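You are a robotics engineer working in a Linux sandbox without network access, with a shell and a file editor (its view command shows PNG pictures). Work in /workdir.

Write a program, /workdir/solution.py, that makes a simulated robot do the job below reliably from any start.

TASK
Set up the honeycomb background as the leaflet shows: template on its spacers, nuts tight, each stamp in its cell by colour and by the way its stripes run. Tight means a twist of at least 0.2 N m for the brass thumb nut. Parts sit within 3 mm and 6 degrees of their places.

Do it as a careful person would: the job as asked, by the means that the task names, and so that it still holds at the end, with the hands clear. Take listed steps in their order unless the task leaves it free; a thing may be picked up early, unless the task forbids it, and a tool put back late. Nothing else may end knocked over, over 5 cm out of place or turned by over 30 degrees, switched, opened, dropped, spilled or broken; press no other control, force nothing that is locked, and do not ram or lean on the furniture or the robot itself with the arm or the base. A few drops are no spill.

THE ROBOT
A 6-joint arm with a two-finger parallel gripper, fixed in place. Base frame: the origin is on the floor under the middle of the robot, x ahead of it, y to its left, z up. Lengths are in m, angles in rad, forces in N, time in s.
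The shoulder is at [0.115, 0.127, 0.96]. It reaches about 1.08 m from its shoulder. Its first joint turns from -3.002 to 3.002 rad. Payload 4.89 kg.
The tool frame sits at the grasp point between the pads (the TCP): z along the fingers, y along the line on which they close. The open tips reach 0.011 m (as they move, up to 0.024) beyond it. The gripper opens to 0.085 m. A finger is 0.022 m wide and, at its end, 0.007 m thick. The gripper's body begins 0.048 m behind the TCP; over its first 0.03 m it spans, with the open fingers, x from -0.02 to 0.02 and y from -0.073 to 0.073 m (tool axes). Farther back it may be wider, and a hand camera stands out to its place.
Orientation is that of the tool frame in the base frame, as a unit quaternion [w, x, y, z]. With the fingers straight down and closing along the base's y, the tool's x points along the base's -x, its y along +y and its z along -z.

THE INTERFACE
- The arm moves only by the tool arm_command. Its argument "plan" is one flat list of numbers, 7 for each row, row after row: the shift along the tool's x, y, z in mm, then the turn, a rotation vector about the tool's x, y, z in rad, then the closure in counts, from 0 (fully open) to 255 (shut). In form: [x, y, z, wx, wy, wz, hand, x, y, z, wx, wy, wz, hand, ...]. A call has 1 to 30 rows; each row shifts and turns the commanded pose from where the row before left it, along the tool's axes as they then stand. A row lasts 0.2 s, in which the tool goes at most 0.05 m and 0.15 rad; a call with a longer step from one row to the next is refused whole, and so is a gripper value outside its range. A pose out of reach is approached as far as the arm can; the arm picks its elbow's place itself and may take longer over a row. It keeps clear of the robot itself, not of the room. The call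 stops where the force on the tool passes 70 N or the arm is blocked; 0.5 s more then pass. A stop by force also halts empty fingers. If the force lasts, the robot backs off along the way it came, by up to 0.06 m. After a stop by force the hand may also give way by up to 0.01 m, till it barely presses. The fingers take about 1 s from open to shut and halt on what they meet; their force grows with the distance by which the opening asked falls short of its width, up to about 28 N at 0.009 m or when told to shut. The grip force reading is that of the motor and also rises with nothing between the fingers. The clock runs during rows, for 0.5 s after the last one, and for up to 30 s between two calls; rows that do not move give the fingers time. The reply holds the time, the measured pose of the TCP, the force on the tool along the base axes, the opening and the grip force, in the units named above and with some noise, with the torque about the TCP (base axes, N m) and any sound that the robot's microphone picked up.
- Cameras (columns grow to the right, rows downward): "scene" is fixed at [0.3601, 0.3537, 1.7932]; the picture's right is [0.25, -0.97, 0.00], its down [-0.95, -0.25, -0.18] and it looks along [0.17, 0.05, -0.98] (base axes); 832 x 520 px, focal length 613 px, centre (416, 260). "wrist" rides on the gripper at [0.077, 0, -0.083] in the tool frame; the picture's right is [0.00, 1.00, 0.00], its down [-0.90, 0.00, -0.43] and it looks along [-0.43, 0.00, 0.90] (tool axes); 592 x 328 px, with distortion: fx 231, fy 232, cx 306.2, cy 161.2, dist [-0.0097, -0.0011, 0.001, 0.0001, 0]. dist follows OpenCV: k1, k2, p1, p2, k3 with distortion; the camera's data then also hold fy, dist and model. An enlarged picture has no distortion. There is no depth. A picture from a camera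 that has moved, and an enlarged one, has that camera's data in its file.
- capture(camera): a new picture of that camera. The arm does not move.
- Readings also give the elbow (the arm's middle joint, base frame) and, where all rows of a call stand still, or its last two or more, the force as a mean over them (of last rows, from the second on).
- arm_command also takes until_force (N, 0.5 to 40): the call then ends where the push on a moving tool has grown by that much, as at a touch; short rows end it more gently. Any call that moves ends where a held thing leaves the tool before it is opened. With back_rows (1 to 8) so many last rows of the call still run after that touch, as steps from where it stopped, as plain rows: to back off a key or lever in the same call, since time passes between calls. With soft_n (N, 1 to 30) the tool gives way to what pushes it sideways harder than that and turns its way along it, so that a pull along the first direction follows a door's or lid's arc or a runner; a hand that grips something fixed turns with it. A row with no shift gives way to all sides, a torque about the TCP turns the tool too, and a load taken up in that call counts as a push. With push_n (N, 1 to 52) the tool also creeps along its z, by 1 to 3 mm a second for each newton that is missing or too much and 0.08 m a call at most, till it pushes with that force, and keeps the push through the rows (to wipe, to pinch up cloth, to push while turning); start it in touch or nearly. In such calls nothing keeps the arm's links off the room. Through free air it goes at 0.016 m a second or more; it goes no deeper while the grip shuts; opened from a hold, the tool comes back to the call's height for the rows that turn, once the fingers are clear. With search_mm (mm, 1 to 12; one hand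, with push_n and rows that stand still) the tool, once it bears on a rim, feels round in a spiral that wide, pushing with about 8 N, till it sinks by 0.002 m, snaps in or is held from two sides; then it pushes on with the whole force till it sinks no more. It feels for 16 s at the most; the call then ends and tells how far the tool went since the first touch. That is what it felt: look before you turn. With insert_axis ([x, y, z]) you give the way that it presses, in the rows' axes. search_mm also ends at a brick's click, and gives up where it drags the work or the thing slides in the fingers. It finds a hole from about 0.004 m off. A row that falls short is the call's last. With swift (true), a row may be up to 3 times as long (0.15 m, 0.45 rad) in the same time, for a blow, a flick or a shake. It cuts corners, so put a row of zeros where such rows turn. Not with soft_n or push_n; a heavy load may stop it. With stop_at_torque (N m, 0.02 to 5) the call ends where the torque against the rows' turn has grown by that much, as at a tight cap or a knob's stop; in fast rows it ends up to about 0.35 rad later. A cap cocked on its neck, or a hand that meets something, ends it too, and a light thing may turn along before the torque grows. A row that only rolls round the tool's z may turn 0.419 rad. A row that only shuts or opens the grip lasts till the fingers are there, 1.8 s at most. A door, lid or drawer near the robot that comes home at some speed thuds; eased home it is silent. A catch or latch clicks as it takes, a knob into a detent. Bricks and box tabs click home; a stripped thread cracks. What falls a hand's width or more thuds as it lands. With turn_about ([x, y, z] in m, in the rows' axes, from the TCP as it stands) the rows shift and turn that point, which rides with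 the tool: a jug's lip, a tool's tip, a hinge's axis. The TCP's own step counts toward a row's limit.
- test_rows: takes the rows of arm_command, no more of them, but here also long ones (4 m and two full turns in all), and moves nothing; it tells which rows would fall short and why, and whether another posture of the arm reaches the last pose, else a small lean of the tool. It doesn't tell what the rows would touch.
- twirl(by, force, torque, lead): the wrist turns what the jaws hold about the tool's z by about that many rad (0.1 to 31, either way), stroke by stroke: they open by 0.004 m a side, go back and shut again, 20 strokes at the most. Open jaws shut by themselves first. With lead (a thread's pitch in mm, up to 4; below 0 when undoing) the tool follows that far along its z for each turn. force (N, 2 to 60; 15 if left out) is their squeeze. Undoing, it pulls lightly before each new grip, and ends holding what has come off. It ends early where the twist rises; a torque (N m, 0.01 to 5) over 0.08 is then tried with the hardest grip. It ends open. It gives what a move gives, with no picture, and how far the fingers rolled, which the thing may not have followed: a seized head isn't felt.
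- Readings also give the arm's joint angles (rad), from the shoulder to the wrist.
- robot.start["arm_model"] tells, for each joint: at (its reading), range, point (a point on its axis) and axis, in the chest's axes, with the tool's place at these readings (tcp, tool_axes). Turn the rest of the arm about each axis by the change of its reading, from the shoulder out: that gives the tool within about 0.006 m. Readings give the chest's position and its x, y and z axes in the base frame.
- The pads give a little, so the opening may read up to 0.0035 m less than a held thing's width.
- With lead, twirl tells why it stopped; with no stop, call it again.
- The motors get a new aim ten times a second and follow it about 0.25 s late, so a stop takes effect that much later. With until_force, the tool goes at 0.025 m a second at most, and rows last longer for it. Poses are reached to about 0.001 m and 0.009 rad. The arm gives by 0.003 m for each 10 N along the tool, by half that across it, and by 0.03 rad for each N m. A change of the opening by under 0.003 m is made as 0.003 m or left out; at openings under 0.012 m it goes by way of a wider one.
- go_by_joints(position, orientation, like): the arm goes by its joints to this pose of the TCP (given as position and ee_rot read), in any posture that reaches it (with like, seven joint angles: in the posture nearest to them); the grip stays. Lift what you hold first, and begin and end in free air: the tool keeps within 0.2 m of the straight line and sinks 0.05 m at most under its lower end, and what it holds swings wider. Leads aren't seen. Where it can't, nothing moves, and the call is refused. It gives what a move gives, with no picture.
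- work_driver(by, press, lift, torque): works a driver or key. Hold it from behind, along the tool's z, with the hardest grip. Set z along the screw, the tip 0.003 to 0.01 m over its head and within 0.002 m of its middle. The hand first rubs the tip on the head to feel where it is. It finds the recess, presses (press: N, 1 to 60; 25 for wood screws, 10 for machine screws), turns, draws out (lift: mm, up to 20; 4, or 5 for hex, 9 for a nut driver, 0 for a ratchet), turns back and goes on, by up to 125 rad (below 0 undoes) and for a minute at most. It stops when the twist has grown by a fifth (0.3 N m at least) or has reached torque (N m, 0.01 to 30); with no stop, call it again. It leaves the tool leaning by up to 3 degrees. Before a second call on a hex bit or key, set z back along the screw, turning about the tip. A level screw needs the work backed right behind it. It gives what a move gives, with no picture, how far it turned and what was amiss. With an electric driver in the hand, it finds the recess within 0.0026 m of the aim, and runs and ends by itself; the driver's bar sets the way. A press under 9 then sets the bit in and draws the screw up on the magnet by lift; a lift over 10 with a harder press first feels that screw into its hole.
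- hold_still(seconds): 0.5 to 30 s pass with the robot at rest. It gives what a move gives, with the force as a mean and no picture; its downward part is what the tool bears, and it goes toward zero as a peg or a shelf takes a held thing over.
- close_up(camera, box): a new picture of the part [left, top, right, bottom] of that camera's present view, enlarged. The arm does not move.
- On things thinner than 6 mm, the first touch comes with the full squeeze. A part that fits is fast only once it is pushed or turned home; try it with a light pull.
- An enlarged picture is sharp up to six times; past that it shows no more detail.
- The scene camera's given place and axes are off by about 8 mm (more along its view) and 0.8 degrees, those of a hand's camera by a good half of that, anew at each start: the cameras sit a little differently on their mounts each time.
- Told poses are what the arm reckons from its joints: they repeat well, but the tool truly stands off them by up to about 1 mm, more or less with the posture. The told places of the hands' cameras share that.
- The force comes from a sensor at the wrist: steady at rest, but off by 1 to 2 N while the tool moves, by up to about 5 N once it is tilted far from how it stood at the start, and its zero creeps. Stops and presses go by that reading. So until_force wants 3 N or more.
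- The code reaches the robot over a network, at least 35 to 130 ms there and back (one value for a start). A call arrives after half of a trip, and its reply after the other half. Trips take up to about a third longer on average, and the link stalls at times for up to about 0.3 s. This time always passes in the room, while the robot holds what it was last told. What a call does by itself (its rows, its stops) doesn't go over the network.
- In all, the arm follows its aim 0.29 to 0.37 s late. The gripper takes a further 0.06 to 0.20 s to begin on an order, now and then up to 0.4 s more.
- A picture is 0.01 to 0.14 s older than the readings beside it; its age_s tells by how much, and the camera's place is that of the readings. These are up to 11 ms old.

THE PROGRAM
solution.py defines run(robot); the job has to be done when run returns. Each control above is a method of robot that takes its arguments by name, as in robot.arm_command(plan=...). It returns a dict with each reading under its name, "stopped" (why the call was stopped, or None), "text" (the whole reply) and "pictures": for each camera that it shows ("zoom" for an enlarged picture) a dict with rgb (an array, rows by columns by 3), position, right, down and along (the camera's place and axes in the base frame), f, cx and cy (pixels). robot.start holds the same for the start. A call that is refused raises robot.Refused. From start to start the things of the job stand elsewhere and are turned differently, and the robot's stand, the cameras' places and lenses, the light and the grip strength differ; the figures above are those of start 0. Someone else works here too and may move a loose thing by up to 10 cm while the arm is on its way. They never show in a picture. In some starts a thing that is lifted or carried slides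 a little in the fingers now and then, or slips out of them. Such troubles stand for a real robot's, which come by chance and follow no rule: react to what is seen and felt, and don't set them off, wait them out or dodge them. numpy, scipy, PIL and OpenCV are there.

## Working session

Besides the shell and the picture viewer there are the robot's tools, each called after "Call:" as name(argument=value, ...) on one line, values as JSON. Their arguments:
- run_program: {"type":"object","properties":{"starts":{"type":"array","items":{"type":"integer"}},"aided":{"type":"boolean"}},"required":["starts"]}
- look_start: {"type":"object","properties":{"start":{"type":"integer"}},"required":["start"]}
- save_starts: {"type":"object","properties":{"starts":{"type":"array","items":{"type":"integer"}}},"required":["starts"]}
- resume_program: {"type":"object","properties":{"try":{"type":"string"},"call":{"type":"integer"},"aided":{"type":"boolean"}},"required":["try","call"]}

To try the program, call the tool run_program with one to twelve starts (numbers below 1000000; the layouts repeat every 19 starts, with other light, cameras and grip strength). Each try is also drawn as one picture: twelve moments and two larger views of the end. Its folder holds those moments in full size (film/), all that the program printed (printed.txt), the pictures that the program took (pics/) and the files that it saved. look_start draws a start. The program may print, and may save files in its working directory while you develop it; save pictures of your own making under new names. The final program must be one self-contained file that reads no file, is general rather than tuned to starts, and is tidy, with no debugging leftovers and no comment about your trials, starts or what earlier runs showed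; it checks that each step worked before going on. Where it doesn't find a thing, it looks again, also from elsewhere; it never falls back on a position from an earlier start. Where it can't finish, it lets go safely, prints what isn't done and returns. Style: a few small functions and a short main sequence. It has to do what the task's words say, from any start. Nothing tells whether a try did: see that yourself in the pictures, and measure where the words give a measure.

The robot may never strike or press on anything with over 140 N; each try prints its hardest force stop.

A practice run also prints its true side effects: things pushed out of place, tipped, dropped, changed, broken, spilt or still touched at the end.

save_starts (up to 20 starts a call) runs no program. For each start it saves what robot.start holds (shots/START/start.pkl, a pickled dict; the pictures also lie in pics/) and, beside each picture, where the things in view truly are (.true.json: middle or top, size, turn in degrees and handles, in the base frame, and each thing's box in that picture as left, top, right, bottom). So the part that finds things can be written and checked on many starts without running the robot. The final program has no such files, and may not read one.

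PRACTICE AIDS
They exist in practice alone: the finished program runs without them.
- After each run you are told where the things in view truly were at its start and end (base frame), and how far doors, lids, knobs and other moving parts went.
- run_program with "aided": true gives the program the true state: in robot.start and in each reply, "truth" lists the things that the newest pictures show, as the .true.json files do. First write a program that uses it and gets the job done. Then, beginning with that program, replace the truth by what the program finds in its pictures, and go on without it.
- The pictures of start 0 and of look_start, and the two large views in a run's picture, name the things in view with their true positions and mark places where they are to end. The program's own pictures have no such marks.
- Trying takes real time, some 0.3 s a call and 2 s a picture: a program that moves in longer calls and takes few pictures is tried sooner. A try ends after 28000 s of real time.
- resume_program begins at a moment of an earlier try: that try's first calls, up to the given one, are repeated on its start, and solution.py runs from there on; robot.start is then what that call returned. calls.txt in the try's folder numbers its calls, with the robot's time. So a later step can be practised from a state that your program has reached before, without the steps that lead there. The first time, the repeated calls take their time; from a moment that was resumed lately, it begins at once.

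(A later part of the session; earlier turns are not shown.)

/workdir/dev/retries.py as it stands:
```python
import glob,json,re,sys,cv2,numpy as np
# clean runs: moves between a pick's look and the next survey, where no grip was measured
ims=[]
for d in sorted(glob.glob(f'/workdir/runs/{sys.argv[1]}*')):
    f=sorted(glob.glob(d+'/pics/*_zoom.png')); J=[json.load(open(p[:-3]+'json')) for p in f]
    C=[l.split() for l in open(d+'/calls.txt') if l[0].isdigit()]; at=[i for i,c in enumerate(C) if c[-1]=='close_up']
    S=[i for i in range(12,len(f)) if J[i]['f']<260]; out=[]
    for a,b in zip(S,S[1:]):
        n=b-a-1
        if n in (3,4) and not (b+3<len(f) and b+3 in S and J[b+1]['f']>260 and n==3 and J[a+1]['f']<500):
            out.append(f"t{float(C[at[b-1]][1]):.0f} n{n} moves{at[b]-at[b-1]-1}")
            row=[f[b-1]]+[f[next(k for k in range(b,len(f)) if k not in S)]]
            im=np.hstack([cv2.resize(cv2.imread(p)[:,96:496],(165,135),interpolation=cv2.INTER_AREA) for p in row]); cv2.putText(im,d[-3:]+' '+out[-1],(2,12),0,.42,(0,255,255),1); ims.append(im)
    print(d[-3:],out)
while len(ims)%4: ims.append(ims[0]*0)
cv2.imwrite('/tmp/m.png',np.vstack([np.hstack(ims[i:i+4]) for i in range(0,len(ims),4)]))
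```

View /tmp/m.png

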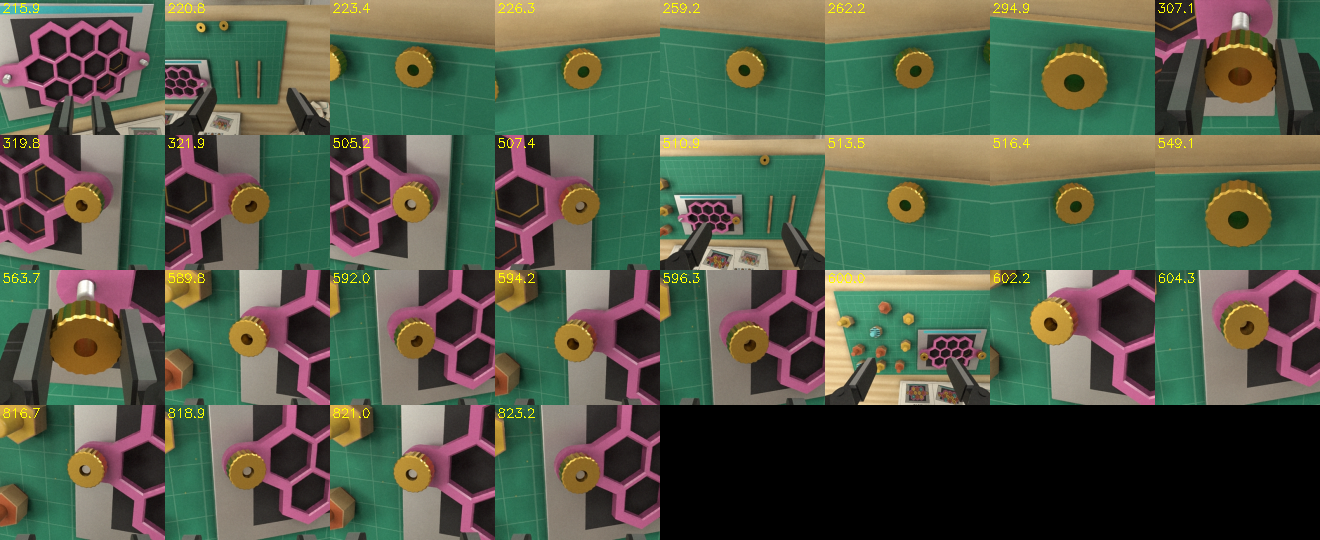

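Call:
run_program(starts=[32,55,302,36,353,312,305,14,327,357,343,347])

```text
start 32: the program ran to its end; ended at 1119 s after 470 calls; force stops 0; side effects: none; picture: runs/036_start32/film.png
truly, at the start (base frame, m): honeycomb template middle [0.382, 0.827, 0.761], turned -45.0 degrees; white spacer middle [0.175, 0.72, 0.749], turned -44.0 degrees; white spacer middle [0.233, 0.664, 0.745], turned 101.0 degrees; gold hexagon stamp middle [0.679, 0.513, 0.774], turned 177.0 degrees; copper hexagon stamp middle [0.735, 0.578, 0.774], turned -174.0 degrees; striped hexagon stamp middle [0.7, 0.396, 0.774], turned -45.0 degrees; copper hexagon stamp middle [0.75, 0.445, 0.774], turned -33.0 degrees; gold hexagon stamp middle [0.799, 0.495, 0.774], turned -49.0 degrees; gold hexagon stamp middle [0.733, 0.304, 0.774], turned 172.0 degrees; copper hexagon stamp middle [0.803, 0.392, 0.774], turned -54.0 degrees; striped hexagon stamp middle [0.852, 0.442, 0.774], turned -45.0 degrees; copper hexagon stamp middle [0.547, 0.371, 0.774], turned 55.0 degrees; gold hexagon stamp middle [0.651, 0.436, 0.774], turned 131.0 degrees; brass thumb nut middle [0.31, 0.694, 0.757], turned 85.0 degrees; brass thumb nut middle [0.29, 0.601, 0.753], turned -41.0 degrees
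truly, at the end (base frame, m): honeycomb template middle [0.57, 0.64, 0.774], turned -45.0 degrees; gold hexagon stamp middle [0.584, 0.626, 0.785], turned -165.0 degrees; copper hexagon stamp middle [0.545, 0.615, 0.785], turned -166.0 degrees; striped hexagon stamp middle [0.517, 0.644, 0.785], turned -45.0 degrees; copper hexagon stamp middle [0.595, 0.665, 0.785], turned -45.0 degrees; gold hexagon stamp middle [0.555, 0.654, 0.785], turned -46.0 degrees; gold hexagon stamp middle [0.573, 0.587, 0.785], turned -165.0 degrees; copper hexagon stamp middle [0.527, 0.682, 0.785], turned -44.0 degrees; striped hexagon stamp middle [0.622, 0.636, 0.785], turned 15.0 degrees; copper hexagon stamp middle [0.612, 0.597, 0.785], turned 15.0 degrees; gold hexagon stamp middle [0.565, 0.692, 0.785], turned 134.0 degrees; brass thumb nut middle [0.498, 0.711, 0.786], turned 64.0 degrees; brass thumb nut middle [0.64, 0.569, 0.786], turned -126.0 degrees; stamp platform middle [0.569, 0.64, 0.77], turned -45.0 degrees; green project board middle [0.537, 0.608, 0.748], turned -45.0 degrees; honeycomb leaflet middle [0.695, 0.923, 0.873], turned -30.0 degrees

start 55: the program ran to its end; ended at 1123 s after 479 calls; force stops 0; side effects: none; picture: runs/036_start55/film.png
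truly, at the start (base frame, m): honeycomb template middle [0.417, 0.651, 0.761], turned -45.0 degrees; white spacer middle [0.194, 0.59, 0.754], turned 67.0 degrees; white spacer middle [0.247, 0.51, 0.749], turned -169.0 degrees; gold hexagon stamp middle [0.75, 0.342, 0.774], turned 178.0 degrees; copper hexagon stamp middle [0.774, 0.406, 0.774], turned -47.0 degrees; striped hexagon stamp middle [0.735, 0.219, 0.774], turned -45.0 degrees; copper hexagon stamp middle [0.785, 0.269, 0.774], turned -33.0 degrees; gold hexagon stamp middle [0.832, 0.329, 0.774], turned -102.0 degrees; gold hexagon stamp middle [0.839, 0.121, 0.769], turned 73.0 degrees; copper hexagon stamp middle [0.838, 0.216, 0.774], turned -54.0 degrees; striped hexagon stamp middle [0.887, 0.265, 0.774], turned -45.0 degrees; copper hexagon stamp middle [0.564, 0.216, 0.774], turned 99.0 degrees; gold hexagon stamp middle [0.672, 0.3, 0.774], turned 108.0 degrees; brass thumb nut middle [0.293, 0.466, 0.752], turned 18.0 degrees; brass thumb nut middle [0.39, 0.383, 0.757], turned 142.0 degrees; green project board middle [0.573, 0.431, 0.748], turned -45.0 degrees
truly, at the end (base frame, m): honeycomb template middle [0.605, 0.463, 0.774], turned -45.0 degrees; gold hexagon stamp middle [0.619, 0.449, 0.785], turned -164.0 degrees; copper hexagon stamp middle [0.647, 0.42, 0.785], turned -46.0 degrees; striped hexagon stamp middle [0.658, 0.459, 0.785], turned 16.0 degrees; copper hexagon stamp middle [0.563, 0.506, 0.785], turned -45.0 degrees; gold hexagon stamp middle [0.592, 0.477, 0.785], turned -105.0 degrees; gold hexagon stamp middle [0.609, 0.41, 0.785], turned 135.0 degrees; copper hexagon stamp middle [0.581, 0.439, 0.785], turned -45.0 degrees; striped hexagon stamp middle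 [0.553, 0.467, 0.785], turned -45.0 degrees; copper hexagon stamp middle [0.63, 0.488, 0.785], turned 75.0 degrees; gold hexagon stamp middle [0.602, 0.516, 0.785], turned 134.0 degrees; brass thumb nut middle [0.534, 0.534, 0.786], turned 16.0 degrees; brass thumb nut middle [0.675, 0.393, 0.786], turned 111.0 degrees; stamp platform middle [0.605, 0.463, 0.77], turned -45.0 degrees; green project board middle [0.573, 0.431, 0.748], turned -45.0 degrees; honeycomb leaflet middle [0.792, 0.681, 0.873], turned -57.0 degrees

start 302: the program ran to its end; ended at 1130 s after 471 calls; force stops 0; side effects: none; picture: runs/036_start302/film.png
truly, at the start (base frame, m): honeycomb template middle [0.417, 0.651, 0.761], turned -45.0 degrees; white spacer middle [0.194, 0.59, 0.754], turned 67.0 degrees; white spacer middle [0.247, 0.51, 0.749], turned -169.0 degrees; gold hexagon stamp middle [0.75, 0.342, 0.774], turned 178.0 degrees; copper hexagon stamp middle [0.774, 0.406, 0.774], turned -47.0 degrees; striped hexagon stamp middle [0.735, 0.219, 0.774], turned -45.0 degrees; copper hexagon stamp middle [0.785, 0.269, 0.774], turned -33.0 degrees; gold hexagon stamp middle [0.832, 0.329, 0.774], turned -102.0 degrees; gold hexagon stamp middle [0.839, 0.121, 0.769], turned 73.0 degrees; copper hexagon stamp middle [0.838, 0.216, 0.774], turned -54.0 degrees; striped hexagon stamp middle [0.887, 0.265, 0.774], turned -45.0 degrees; copper hexagon stamp middle [0.564, 0.216, 0.774], turned 99.0 degrees; gold hexagon stamp middle [0.672, 0.3, 0.774], turned 108.0 degrees; brass thumb nut middle [0.293, 0.466, 0.752], turned 18.0 degrees; brass thumb nut middle [0.39, 0.383, 0.757], turned 142.0 degrees
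truly, at the end (base frame, m): honeycomb template middle [0.605, 0.463, 0.774], turned -45.0 degrees; gold hexagon stamp middle [0.619, 0.449, 0.785], turned -163.0 degrees; copper hexagon stamp middle [0.63, 0.488, 0.785], turned -44.0 degrees; striped hexagon stamp middle [0.658, 0.459, 0.785], turned 15.0 degrees; copper hexagon stamp middle [0.563, 0.505, 0.785], turned -45.0 degrees; gold hexagon stamp middle [0.592, 0.477, 0.785], turned -105.0 degrees; gold hexagon stamp middle [0.609, 0.41, 0.785], turned 135.0 degrees; copper hexagon stamp middle [0.648, 0.421, 0.785], turned -46.0 degrees; striped hexagon stamp middle [0.552, 0.467, 0.785], turned -46.0 degrees; copper hexagon stamp middle [0.581, 0.439, 0.785], turned 75.0 degrees; gold hexagon stamp middle [0.601, 0.516, 0.785], turned 135.0 degrees; brass thumb nut middle [0.534, 0.534, 0.786], turned 16.0 degrees; brass thumb nut middle [0.675, 0.393, 0.786], turned 135.0 degrees; stamp platform middle [0.605, 0.463, 0.77], turned -45.0 degrees; green project board middle [0.573, 0.431, 0.748], turned -45.0 degrees; honeycomb leaflet middle [0.792, 0.681, 0.873], turned -57.0 degrees

start 36: the program ran to its end; ended at 1169 s after 473 calls; force stops 0; side effects: none; picture: runs/036_start36/film.png
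truly, at the start (base frame, m): honeycomb template middle [0.417, 0.651, 0.761], turned -45.0 degrees; white spacer middle [0.194, 0.59, 0.754], turned 67.0 degrees; white spacer middle [0.247, 0.51, 0.749], turned -169.0 degrees; gold hexagon stamp middle [0.75, 0.342, 0.774], turned 178.0 degrees; copper hexagon stamp middle [0.774, 0.406, 0.774], turned -47.0 degrees; striped hexagon stamp middle [0.735, 0.219, 0.774], turned -45.0 degrees; copper hexagon stamp middle [0.785, 0.269, 0.774], turned -33.0 degrees; gold hexagon stamp middle [0.832, 0.329, 0.774], turned -102.0 degrees; gold hexagon stamp middle [0.839, 0.121, 0.769], turned 73.0 degrees; copper hexagon stamp middle [0.838, 0.216, 0.774], turned -54.0 degrees; striped hexagon stamp middle [0.887, 0.265, 0.774], turned -45.0 degrees; copper hexagon stamp middle [0.564, 0.216, 0.774], turned 99.0 degrees; gold hexagon stamp middle [0.672, 0.3, 0.774], turned 108.0 degrees; brass thumb nut middle [0.293, 0.466, 0.752], turned 18.0 degrees; brass thumb nut middle [0.39, 0.383, 0.757], turned 142.0 degrees
truly, at the end (base frame, m): honeycomb template middle [0.605, 0.463, 0.774], turned -45.0 degrees; white spacer middle [0.675, 0.392, 0.765], turned 58.0 degrees; gold hexagon stamp middle [0.609, 0.41, 0.785], turned -165.0 degrees; copper hexagon stamp middle [0.629, 0.487, 0.785], turned -45.0 degrees; striped hexagon stamp middle [0.657, 0.459, 0.785], turned 15.0 degrees; copper hexagon stamp middle [0.562, 0.505, 0.785], turned -45.0 degrees; gold hexagon stamp middle [0.619, 0.449, 0.785], turned -103.0 degrees; gold hexagon stamp middle [0.591, 0.477, 0.785], turned 75.0 degrees; copper hexagon stamp middle [0.647, 0.421, 0.785], turned -45.0 degrees; striped hexagon stamp middle [0.552,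 0.466, 0.785], turned -44.0 degrees; copper hexagon stamp middle [0.58, 0.438, 0.785], turned 75.0 degrees; gold hexagon stamp middle [0.6, 0.515, 0.785], turned 75.0 degrees; brass thumb nut middle [0.534, 0.534, 0.786], turned -3.0 degrees; brass thumb nut middle [0.675, 0.392, 0.786], turned 126.0 degrees; stamp platform middle [0.605, 0.463, 0.77], turned -45.0 degrees; green project board middle [0.573, 0.431, 0.748], turned -45.0 degrees

start 353: the program ran to its end; ended at 1185 s after 450 calls; force stops 0; side effects: none; picture: runs/036_start353/film.png
truly, at the start (base frame, m): honeycomb template middle [0.417, 0.651, 0.761], turned -45.0 degrees; white spacer middle [0.258, 0.61, 0.754], turned 1.0 degrees; white spacer middle [0.273, 0.522, 0.754], turned -77.0 degrees; gold hexagon stamp middle [0.74, 0.354, 0.774], turned -150.0 degrees; copper hexagon stamp middle [0.785, 0.396, 0.774], turned -14.0 degrees; striped hexagon stamp middle [0.729, 0.19, 0.774], turned -86.0 degrees; copper hexagon stamp middle [0.785, 0.269, 0.774], turned -33.0 degrees; gold hexagon stamp middle [0.834, 0.318, 0.774], turned -49.0 degrees; gold hexagon stamp middle [0.848, 0.125, 0.769], turned -94.0 degrees; copper hexagon stamp middle [0.853, 0.216, 0.774], turned -36.0 degrees; striped hexagon stamp middle [0.887, 0.265, 0.774], turned -45.0 degrees; copper hexagon stamp middle [0.642, 0.154, 0.774], turned -52.0 degrees; gold hexagon stamp middle [0.682, 0.272, 0.774], turned -49.0 degrees; brass thumb nut middle [0.323, 0.429, 0.749], turned -117.0 degrees; brass thumb nut middle [0.379, 0.371, 0.748], turned 141.0 degrees; green project board middle [0.573, 0.431, 0.748], turned -45.0 degrees
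truly, at the end (base frame, m): honeycomb template middle [0.605, 0.464, 0.774], turned -45.0 degrees; white spacer middle [0.675, 0.392, 0.765], turned -2.0 degrees; gold hexagon stamp middle [0.619, 0.449, 0.785], turned -165.0 degrees; copper hexagon stamp middle [0.629, 0.488, 0.785], turned -45.0 degrees; striped hexagon stamp middle [0.658, 0.459, 0.785], turned -165.0 degrees; copper hexagon stamp middle [0.562, 0.506, 0.785], turned -44.0 degrees; gold hexagon stamp middle [0.59, 0.477, 0.785], turned -46.0 degrees; gold hexagon stamp middle [0.609, 0.41, 0.785], turned -45.0 degrees; copper hexagon stamp middle [0.647, 0.421, 0.785], turned -45.0 degrees; striped hexagon stamp middle [0.552, 0.467, 0.785], turned -46.0 degrees; copper hexagon stamp middle [0.58, 0.439, 0.785], turned -46.0 degrees; gold hexagon stamp middle [0.601, 0.516, 0.785], turned -45.0 degrees; brass thumb nut middle [0.534, 0.534, 0.786], turned -123.0 degrees; brass thumb nut middle [0.675, 0.393, 0.786], turned 137.0 degrees; stamp platform middle [0.605, 0.463, 0.77], turned -45.0 degrees; green project board middle [0.573, 0.431, 0.748], turned -45.0 degrees

start 312: the program ran to its end; ended at 1101 s after 461 calls; force stops 0; side effects: none; picture: runs/036_start312/film.png
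truly, at the start (base frame, m): honeycomb template middle [0.311, 0.827, 0.761], turned -45.0 degrees; white spacer middle [0.138, 0.801, 0.754], turned 153.0 degrees; white spacer middle [0.194, 0.698, 0.754], turned 69.0 degrees; gold hexagon stamp middle [0.626, 0.499, 0.774], turned -40.0 degrees; copper hexagon stamp middle [0.697, 0.551, 0.774], turned 99.0 degrees; striped hexagon stamp middle [0.612, 0.378, 0.774], turned 102.0 degrees; copper hexagon stamp middle [0.665, 0.43, 0.774], turned -136.0 degrees; gold hexagon stamp middle [0.728, 0.495, 0.774], turned -49.0 degrees; gold hexagon stamp middle [0.785, 0.295, 0.765], turned -129.0 degrees; copper hexagon stamp middle [0.732, 0.392, 0.774], turned -54.0 degrees; striped hexagon stamp middle [0.781, 0.442, 0.774], turned -45.0 degrees; copper hexagon stamp middle [0.472, 0.38, 0.774], turned -4.0 degrees; gold hexagon stamp middle [0.552, 0.469, 0.774], turned -132.0 degrees; brass thumb nut middle [0.213, 0.607, 0.753], turned -52.0 degrees; brass thumb nut middle [0.301, 0.655, 0.757], turned 91.0 degrees
truly, at the end (base frame, m): honeycomb template middle [0.498, 0.641, 0.774], turned -45.0 degrees; gold hexagon stamp middle [0.513, 0.626, 0.785], turned -44.0 degrees; copper hexagon stamp middle [0.541, 0.599, 0.785], turned 75.0 degrees; striped hexagon stamp middle [0.445, 0.644, 0.785], turned 134.0 degrees; copper hexagon stamp middle [0.522, 0.665, 0.785], turned -165.0 degrees; gold hexagon stamp middle [0.485, 0.654, 0.785], turned -46.0 degrees; gold hexagon stamp middle [0.502, 0.587, 0.785], turned -105.0 degrees; copper hexagon stamp middle [0.456, 0.683, 0.785], turned -45.0 degrees; striped hexagon stamp middle [0.551, 0.637, 0.785], turned 15.0 degrees; copper hexagon stamp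 middle [0.474, 0.616, 0.785], turned 15.0 degrees; gold hexagon stamp middle [0.494, 0.693, 0.785], turned -165.0 degrees; brass thumb nut middle [0.428, 0.711, 0.786], turned -15.0 degrees; brass thumb nut middle [0.569, 0.569, 0.786], turned 67.0 degrees; stamp platform middle [0.499, 0.64, 0.77], turned -45.0 degrees; green project board middle [0.467, 0.608, 0.748], turned -45.0 degrees; honeycomb leaflet middle [0.763, 0.799, 0.873], turned -64.0 degrees

start 305: the program ran to its end; ended at 1423 s after 507 calls; force stops 0; side effects: none; picture: runs/036_start305/film.png
truly, at the start (base frame, m): honeycomb template middle [0.346, 0.792, 0.761], turned -45.0 degrees; white spacer middle [0.13, 0.714, 0.754], turned -99.0 degrees; white spacer middle [0.198, 0.646, 0.754], turned 71.0 degrees; gold hexagon stamp middle [0.661, 0.463, 0.774], turned -40.0 degrees; copper hexagon stamp middle [0.711, 0.513, 0.774], turned -54.0 degrees; striped hexagon stamp middle [0.631, 0.337, 0.774], turned -150.0 degrees; copper hexagon stamp middle [0.73, 0.411, 0.774], turned 122.0 degrees; gold hexagon stamp middle [0.764, 0.46, 0.774], turned -49.0 degrees; gold hexagon stamp middle [0.762, 0.213, 0.765], turned 91.0 degrees; copper hexagon stamp middle [0.767, 0.357, 0.774], turned -54.0 degrees; striped hexagon stamp middle [0.83, 0.39, 0.774], turned -66.0 degrees; copper hexagon stamp middle [0.545, 0.381, 0.774], turned -54.0 degrees; gold hexagon stamp middle [0.612, 0.414, 0.774], turned -49.0 degrees; brass thumb nut middle [0.274, 0.612, 0.757], turned 165.0 degrees; brass thumb nut middle [0.363, 0.513, 0.757], turned -162.0 degrees
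truly, at the end (base frame, m): honeycomb template middle [0.534, 0.605, 0.774], turned -45.0 degrees; gold hexagon stamp middle [0.519, 0.62, 0.785], turned -46.0 degrees; copper hexagon stamp middle [0.51, 0.581, 0.785], turned -44.0 degrees; striped hexagon stamp middle [0.586, 0.601, 0.785], turned -165.0 degrees; copper hexagon stamp middle [0.491, 0.647, 0.785], turned 136.0 degrees; gold hexagon stamp middle [0.548, 0.591, 0.785], turned -46.0 degrees; gold hexagon stamp middle [0.538, 0.552, 0.785], turned 75.0 degrees; copper hexagon stamp middle [0.576, 0.562, 0.785], turned -45.0 degrees; striped hexagon stamp middle [0.481, 0.61, 0.785], turned -45.0 degrees; copper hexagon stamp middle [0.558, 0.629, 0.785], turned -45.0 degrees; gold hexagon stamp middle [0.53, 0.658, 0.785], turned -45.0 degrees; brass thumb nut middle [0.463, 0.676, 0.786], turned 166.0 degrees; brass thumb nut middle [0.604, 0.534, 0.786], turned 178.0 degrees; stamp platform middle [0.534, 0.605, 0.77], turned -45.0 degrees; green project board middle [0.502, 0.573, 0.748], turned -45.0 degrees; honeycomb leaflet middle [0.757, 0.774, 0.873], turned -50.0 degrees

start 14: the program ran to its end; ended at 1068 s after 450 calls; force stops 0; side effects: none; picture: runs/036_start14/film.png
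truly, at the start (base frame, m): honeycomb template middle [0.382, 0.827, 0.761], turned -45.0 degrees; white spacer middle [0.212, 0.783, 0.754], turned 82.0 degrees; white spacer middle [0.215, 0.704, 0.754], turned -119.0 degrees; gold hexagon stamp middle [0.697, 0.499, 0.774], turned -40.0 degrees; copper hexagon stamp middle [0.731, 0.581, 0.774], turned -59.0 degrees; striped hexagon stamp middle [0.663, 0.394, 0.774], turned -38.0 degrees; copper hexagon stamp middle [0.75, 0.445, 0.774], turned -33.0 degrees; gold hexagon stamp middle [0.799, 0.495, 0.774], turned -49.0 degrees; gold hexagon stamp middle [0.767, 0.29, 0.774], turned -37.0 degrees; copper hexagon stamp middle [0.804, 0.405, 0.774], turned 152.0 degrees; striped hexagon stamp middle [0.852, 0.442, 0.774], turned -45.0 degrees; copper hexagon stamp middle [0.565, 0.325, 0.77], turned 72.0 degrees; gold hexagon stamp middle [0.647, 0.449, 0.774], turned -49.0 degrees; brass thumb nut middle [0.302, 0.63, 0.757], turned -105.0 degrees; brass thumb nut middle [0.419, 0.553, 0.757], turned -143.0 degrees; green project board middle [0.537, 0.608, 0.748], turned -45.0 degrees
truly, at the end (base frame, m): honeycomb template middle [0.57, 0.64, 0.774], turned -45.0 degrees; white spacer middle [0.64, 0.569, 0.765], turned 69.0 degrees; gold hexagon stamp middle [0.573, 0.587, 0.785], turned -45.0 degrees; copper hexagon stamp middle [0.545, 0.615, 0.785], turned -45.0 degrees; striped hexagon stamp middle [0.517, 0.644, 0.785], turned -45.0 degrees; copper hexagon stamp middle [0.594, 0.665, 0.785], turned -46.0 degrees; gold hexagon stamp middle [0.583, 0.626, 0.785], turned -45.0 degrees; gold hexagon stamp middle [0.556, 0.654, 0.785], turned -45.0 degrees; copper hexagon stamp middle [0.527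, 0.682, 0.785], turned 135.0 degrees; striped hexagon stamp middle [0.622, 0.636, 0.785], turned 14.0 degrees; copper hexagon stamp middle [0.612, 0.597, 0.785], turned 75.0 degrees; gold hexagon stamp middle [0.566, 0.692, 0.785], turned -45.0 degrees; brass thumb nut middle [0.498, 0.711, 0.786], turned -125.0 degrees; brass thumb nut middle [0.64, 0.569, 0.786], turned -146.0 degrees; stamp platform middle [0.569, 0.64, 0.77], turned -45.0 degrees; green project board middle [0.537, 0.608, 0.748], turned -45.0 degrees

start 327: the program ran to its end; ended at 1156 s after 492 calls; force stops 0; side effects: none; picture: runs/036_start327/film.png
truly, at the start (base frame, m): honeycomb template middle [0.382, 0.686, 0.761], turned -45.0 degrees; white spacer middle [0.261, 0.619, 0.754], turned -101.0 degrees; white spacer middle [0.247, 0.549, 0.754], turned -4.0 degrees; gold hexagon stamp middle [0.697, 0.357, 0.774], turned -40.0 degrees; copper hexagon stamp middle [0.74, 0.444, 0.774], turned 125.0 degrees; striped hexagon stamp middle [0.7, 0.255, 0.774], turned -45.0 degrees; copper hexagon stamp middle [0.75, 0.304, 0.774], turned -33.0 degrees; gold hexagon stamp middle [0.799, 0.354, 0.774], turned -49.0 degrees; gold hexagon stamp middle [0.872, 0.179, 0.765], turned 20.0 degrees; copper hexagon stamp middle [0.803, 0.251, 0.774], turned -54.0 degrees; striped hexagon stamp middle [0.852, 0.301, 0.774], turned -45.0 degrees; copper hexagon stamp middle [0.631, 0.224, 0.774], turned -18.0 degrees; gold hexagon stamp middle [0.647, 0.308, 0.774], turned -49.0 degrees; brass thumb nut middle [0.281, 0.478, 0.752], turned 14.0 degrees; brass thumb nut middle [0.385, 0.46, 0.757], turned -118.0 degrees
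truly, at the end (base frame, m): honeycomb template middle [0.57, 0.499, 0.774], turned -45.0 degrees; gold hexagon stamp middle [0.556, 0.512, 0.785], turned -44.0 degrees; copper hexagon stamp middle [0.546, 0.474, 0.785], turned 135.0 degrees; striped hexagon stamp middle [0.623, 0.495, 0.785], turned 15.0 degrees; copper hexagon stamp middle [0.527, 0.541, 0.785], turned -44.0 degrees; gold hexagon stamp middle [0.584, 0.484, 0.785], turned -44.0 degrees; gold hexagon stamp middle [0.573, 0.445, 0.785], turned 15.0 degrees; copper hexagon stamp middle [0.612, 0.456, 0.785], turned -45.0 degrees; striped hexagon stamp middle [0.517, 0.502, 0.785], turned -44.0 degrees; copper hexagon stamp middle [0.594, 0.523, 0.785], turned -45.0 degrees; gold hexagon stamp middle [0.566, 0.551, 0.785], turned -44.0 degrees; brass thumb nut middle [0.64, 0.428, 0.786], turned -5.0 degrees; brass thumb nut middle [0.499, 0.569, 0.786], turned -119.0 degrees; stamp platform middle [0.569, 0.499, 0.77], turned -45.0 degrees; green project board middle [0.537, 0.467, 0.748], turned -45.0 degrees; honeycomb leaflet middle [0.759, 0.726, 0.873], turned -58.0 degrees

start 357: the program ran to its end; ended at 1133 s after 432 calls; force stops 0; side effects: none; picture: runs/036_start357/film.png
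truly, at the start (base frame, m): honeycomb template middle [0.382, 0.827, 0.761], turned -45.0 degrees; white spacer middle [0.213, 0.705, 0.754], turned -72.0 degrees; white spacer middle [0.286, 0.725, 0.754], turned -45.0 degrees; gold hexagon stamp middle [0.697, 0.499, 0.774], turned -40.0 degrees; copper hexagon stamp middle [0.746, 0.548, 0.774], turned -54.0 degrees; striped hexagon stamp middle [0.7, 0.396, 0.774], turned -45.0 degrees; copper hexagon stamp middle [0.75, 0.445, 0.774], turned -33.0 degrees; gold hexagon stamp middle [0.799, 0.495, 0.774], turned -49.0 degrees; gold hexagon stamp middle [0.721, 0.342, 0.774], turned -48.0 degrees; copper hexagon stamp middle [0.803, 0.392, 0.774], turned -54.0 degrees; striped hexagon stamp middle [0.852, 0.442, 0.774], turned -45.0 degrees; copper hexagon stamp middle [0.54, 0.391, 0.774], turned -99.0 degrees; gold hexagon stamp middle [0.626, 0.467, 0.774], turned 73.0 degrees; brass thumb nut middle [0.269, 0.66, 0.757], turned -93.0 degrees; brass thumb nut middle [0.337, 0.687, 0.757], turned 91.0 degrees; green project board middle [0.537, 0.608, 0.748], turned -45.0 degrees
truly, at the end (base frame, m): honeycomb template middle [0.569, 0.64, 0.774], turned -45.0 degrees; white spacer middle [0.639, 0.569, 0.765], turned -69.0 degrees; gold hexagon stamp middle [0.584, 0.626, 0.785], turned -45.0 degrees; copper hexagon stamp middle [0.611, 0.597, 0.785], turned -46.0 degrees; striped hexagon stamp middle [0.516, 0.644, 0.785], turned -46.0 degrees; copper hexagon stamp middle [0.594, 0.664, 0.785], turned -47.0 degrees; gold hexagon stamp middle [0.573, 0.587, 0.785], turned -46.0 degrees; gold hexagon stamp middle [0.555, 0.655, 0.785], turned -46.0 degrees; copper hexagon stamp middle [0.527,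 0.682, 0.785], turned -45.0 degrees; striped hexagon stamp middle [0.622, 0.637, 0.785], turned 15.0 degrees; copper hexagon stamp middle [0.545, 0.616, 0.785], turned -106.0 degrees; gold hexagon stamp middle [0.565, 0.693, 0.785], turned 75.0 degrees; brass thumb nut middle [0.64, 0.569, 0.786], turned -116.0 degrees; brass thumb nut middle [0.499, 0.711, 0.786], turned 90.0 degrees; stamp platform middle [0.569, 0.64, 0.77], turned -45.0 degrees; green project board middle [0.537, 0.608, 0.748], turned -45.0 degrees

start 343: the program ran to its end; ended at 1042 s after 441 calls; force stops 0; side effects: none; picture: runs/036_start343/film.png
truly, at the start (base frame, m): honeycomb template middle [0.346, 0.792, 0.761], turned -45.0 degrees; white spacer middle [0.13, 0.714, 0.754], turned -99.0 degrees; white spacer middle [0.198, 0.646, 0.754], turned 71.0 degrees; gold hexagon stamp middle [0.661, 0.463, 0.774], turned -40.0 degrees; copper hexagon stamp middle [0.711, 0.513, 0.774], turned -54.0 degrees; striped hexagon stamp middle [0.631, 0.337, 0.774], turned -150.0 degrees; copper hexagon stamp middle [0.73, 0.411, 0.774], turned 122.0 degrees; gold hexagon stamp middle [0.764, 0.46, 0.774], turned -49.0 degrees; gold hexagon stamp middle [0.762, 0.213, 0.765], turned 91.0 degrees; copper hexagon stamp middle [0.767, 0.357, 0.774], turned -54.0 degrees; striped hexagon stamp middle [0.83, 0.39, 0.774], turned -66.0 degrees; copper hexagon stamp middle [0.545, 0.381, 0.774], turned -54.0 degrees; gold hexagon stamp middle [0.612, 0.414, 0.774], turned -49.0 degrees; brass thumb nut middle [0.274, 0.612, 0.757], turned 165.0 degrees; brass thumb nut middle [0.363, 0.513, 0.757], turned -162.0 degrees; green project board middle [0.502, 0.573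, 0.748], turned -45.0 degrees
truly, at the end (base frame, m): honeycomb template middle [0.534, 0.605, 0.774], turned -45.0 degrees; gold hexagon stamp middle [0.549, 0.591, 0.785], turned -45.0 degrees; copper hexagon stamp middle [0.559, 0.629, 0.785], turned -45.0 degrees; striped hexagon stamp middle [0.587, 0.601, 0.785], turned -165.0 degrees; copper hexagon stamp middle [0.492, 0.647, 0.785], turned 135.0 degrees; gold hexagon stamp middle [0.52, 0.619, 0.785], turned -45.0 degrees; gold hexagon stamp middle [0.538, 0.552, 0.785], turned 74.0 degrees; copper hexagon stamp middle [0.577, 0.563, 0.785], turned -45.0 degrees; striped hexagon stamp middle [0.481, 0.608, 0.785], turned -44.0 degrees; copper hexagon stamp middle [0.51, 0.58, 0.785], turned -44.0 degrees; gold hexagon stamp middle [0.531, 0.658, 0.785], turned -45.0 degrees; brass thumb nut middle [0.463, 0.675, 0.786], turned 149.0 degrees; brass thumb nut middle [0.605, 0.534, 0.786], turned -172.0 degrees; stamp platform middle [0.534, 0.605, 0.77], turned -45.0 degrees; green project board middle [0.502, 0.573, 0.748], turned -45.0 degrees; honeycomb leaflet middle [0.757, 0.774, 0.873], turned -50.0 degrees

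start 347: the program ran to its end; ended at 1046 s after 431 calls; force stops 0; side effects: none; picture: runs/036_start347/film.png
truly, at the start (base frame, m): honeycomb template middle [0.382, 0.827, 0.761], turned -45.0 degrees; white spacer middle [0.196, 0.781, 0.754], turned 121.0 degrees; white spacer middle [0.291, 0.666, 0.754], turned 33.0 degrees; gold hexagon stamp middle [0.697, 0.499, 0.774], turned -40.0 degrees; copper hexagon stamp middle [0.733, 0.557, 0.774], turned 170.0 degrees; striped hexagon stamp middle [0.69, 0.387, 0.774], turned -123.0 degrees; copper hexagon stamp middle [0.773, 0.443, 0.774], turned -138.0 degrees; gold hexagon stamp middle [0.799, 0.509, 0.774], turned 0.0 degrees; gold hexagon stamp middle [0.788, 0.322, 0.774], turned -5.0 degrees; copper hexagon stamp middle [0.803, 0.392, 0.774], turned -54.0 degrees; striped hexagon stamp middle [0.852, 0.442, 0.774], turned -45.0 degrees; copper hexagon stamp middle [0.571, 0.358, 0.774], turned 103.0 degrees; gold hexagon stamp middle [0.647, 0.449, 0.774], turned -49.0 degrees; brass thumb nut middle [0.336, 0.675, 0.757], turned -45.0 degrees; brass thumb nut middle [0.325, 0.61, 0.757], turned 41.0 degrees
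truly, at the end (base frame, m): honeycomb template middle [0.569, 0.641, 0.774], turned -45.0 degrees; gold hexagon stamp middle [0.584, 0.626, 0.785], turned -45.0 degrees; copper hexagon stamp middle [0.594, 0.665, 0.785], turned -165.0 degrees; striped hexagon stamp middle [0.622, 0.637, 0.785], turned -165.0 degrees; copper hexagon stamp middle [0.527, 0.683, 0.785], turned 135.0 degrees; gold hexagon stamp middle [0.573, 0.587, 0.785], turned 15.0 degrees; gold hexagon stamp middle [0.556, 0.654, 0.785], turned 16.0 degrees; copper hexagon stamp middle [0.612, 0.598, 0.785], turned -45.0 degrees; striped hexagon stamp middle [0.517, 0.644, 0.785], turned -44.0 degrees; copper hexagon stamp middle [0.544, 0.616, 0.785], turned 75.0 degrees; gold hexagon stamp middle [0.565, 0.693, 0.785], turned -45.0 degrees; brass thumb nut middle [0.499, 0.711, 0.786], turned -49.0 degrees; brass thumb nut middle [0.64, 0.569, 0.786], turned 40.0 degrees; stamp platform middle [0.569, 0.64, 0.77], turned -45.0 degrees; green project board middle [0.537, 0.608, 0.748], turned -45.0 degrees; honeycomb leaflet middle [0.787, 0.799, 0.873], turned -38.0 degrees
```

```bash
cd /workdir; cat runs/036_*/printed.txt | head; md5sum solution.py dev/clean_v2.py; grep -n -i -E "truth|pickle|shim|debug|trial|open\(" solution.py; python3 dev/retries.py 036; python3 - <<'EOF'
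import cv2,numpy as np,glob
ims=[]
for d in sorted(glob.glob('runs/036_*')):
    f=sorted(glob.glob(d+'/pics/*_zoom.png')); last=cv2.resize(cv2.imread(f[-1]),(220,122),interpolation=cv2.INTER_AREA); cv2.putText(last,d.split('start')[1],(2,14),0,.5,(0,255,255),1); ims.append(last)
cv2.imwrite('/tmp/m.png',np.vstack([cv2.imread('/tmp/m.png')]+[np.hstack(ims[i:i+6]) for i in (0,6)]))
EOF
```

```text
08de1a9ef9c0fa92d4c6c9a66bf8a6e4  solution.py
08de1a9ef9c0fa92d4c6c9a66bf8a6e4  dev/clean_v2.py
t14 ['t42 n3 moves3']
302 ['t203 n4 moves9']
305 ['t923 n3 moves9', 't1085 n3 moves9']
312 ['t184 n3 moves11']
t32 ['t81 n3 moves12', 't439 n3 moves11']
327 ['t438 n4 moves9']
343 ['t718 n3 moves3']
347 []
353 ['t989 n3 moves9']
357 []
t36 ['t186 n4 moves9', 't893 n3 moves3']
t55 ['t202 n4 moves9', 't696 n3 moves3']
```

View /tmp/m.png

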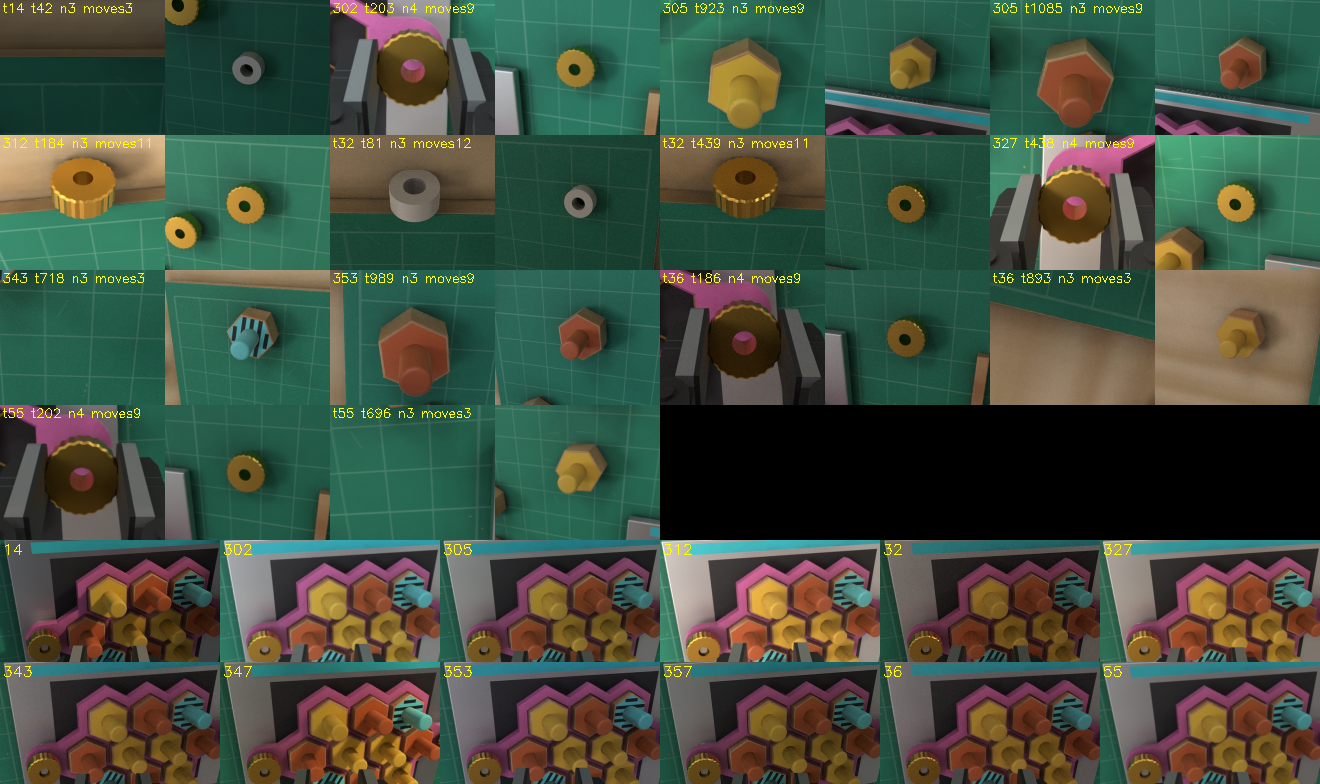

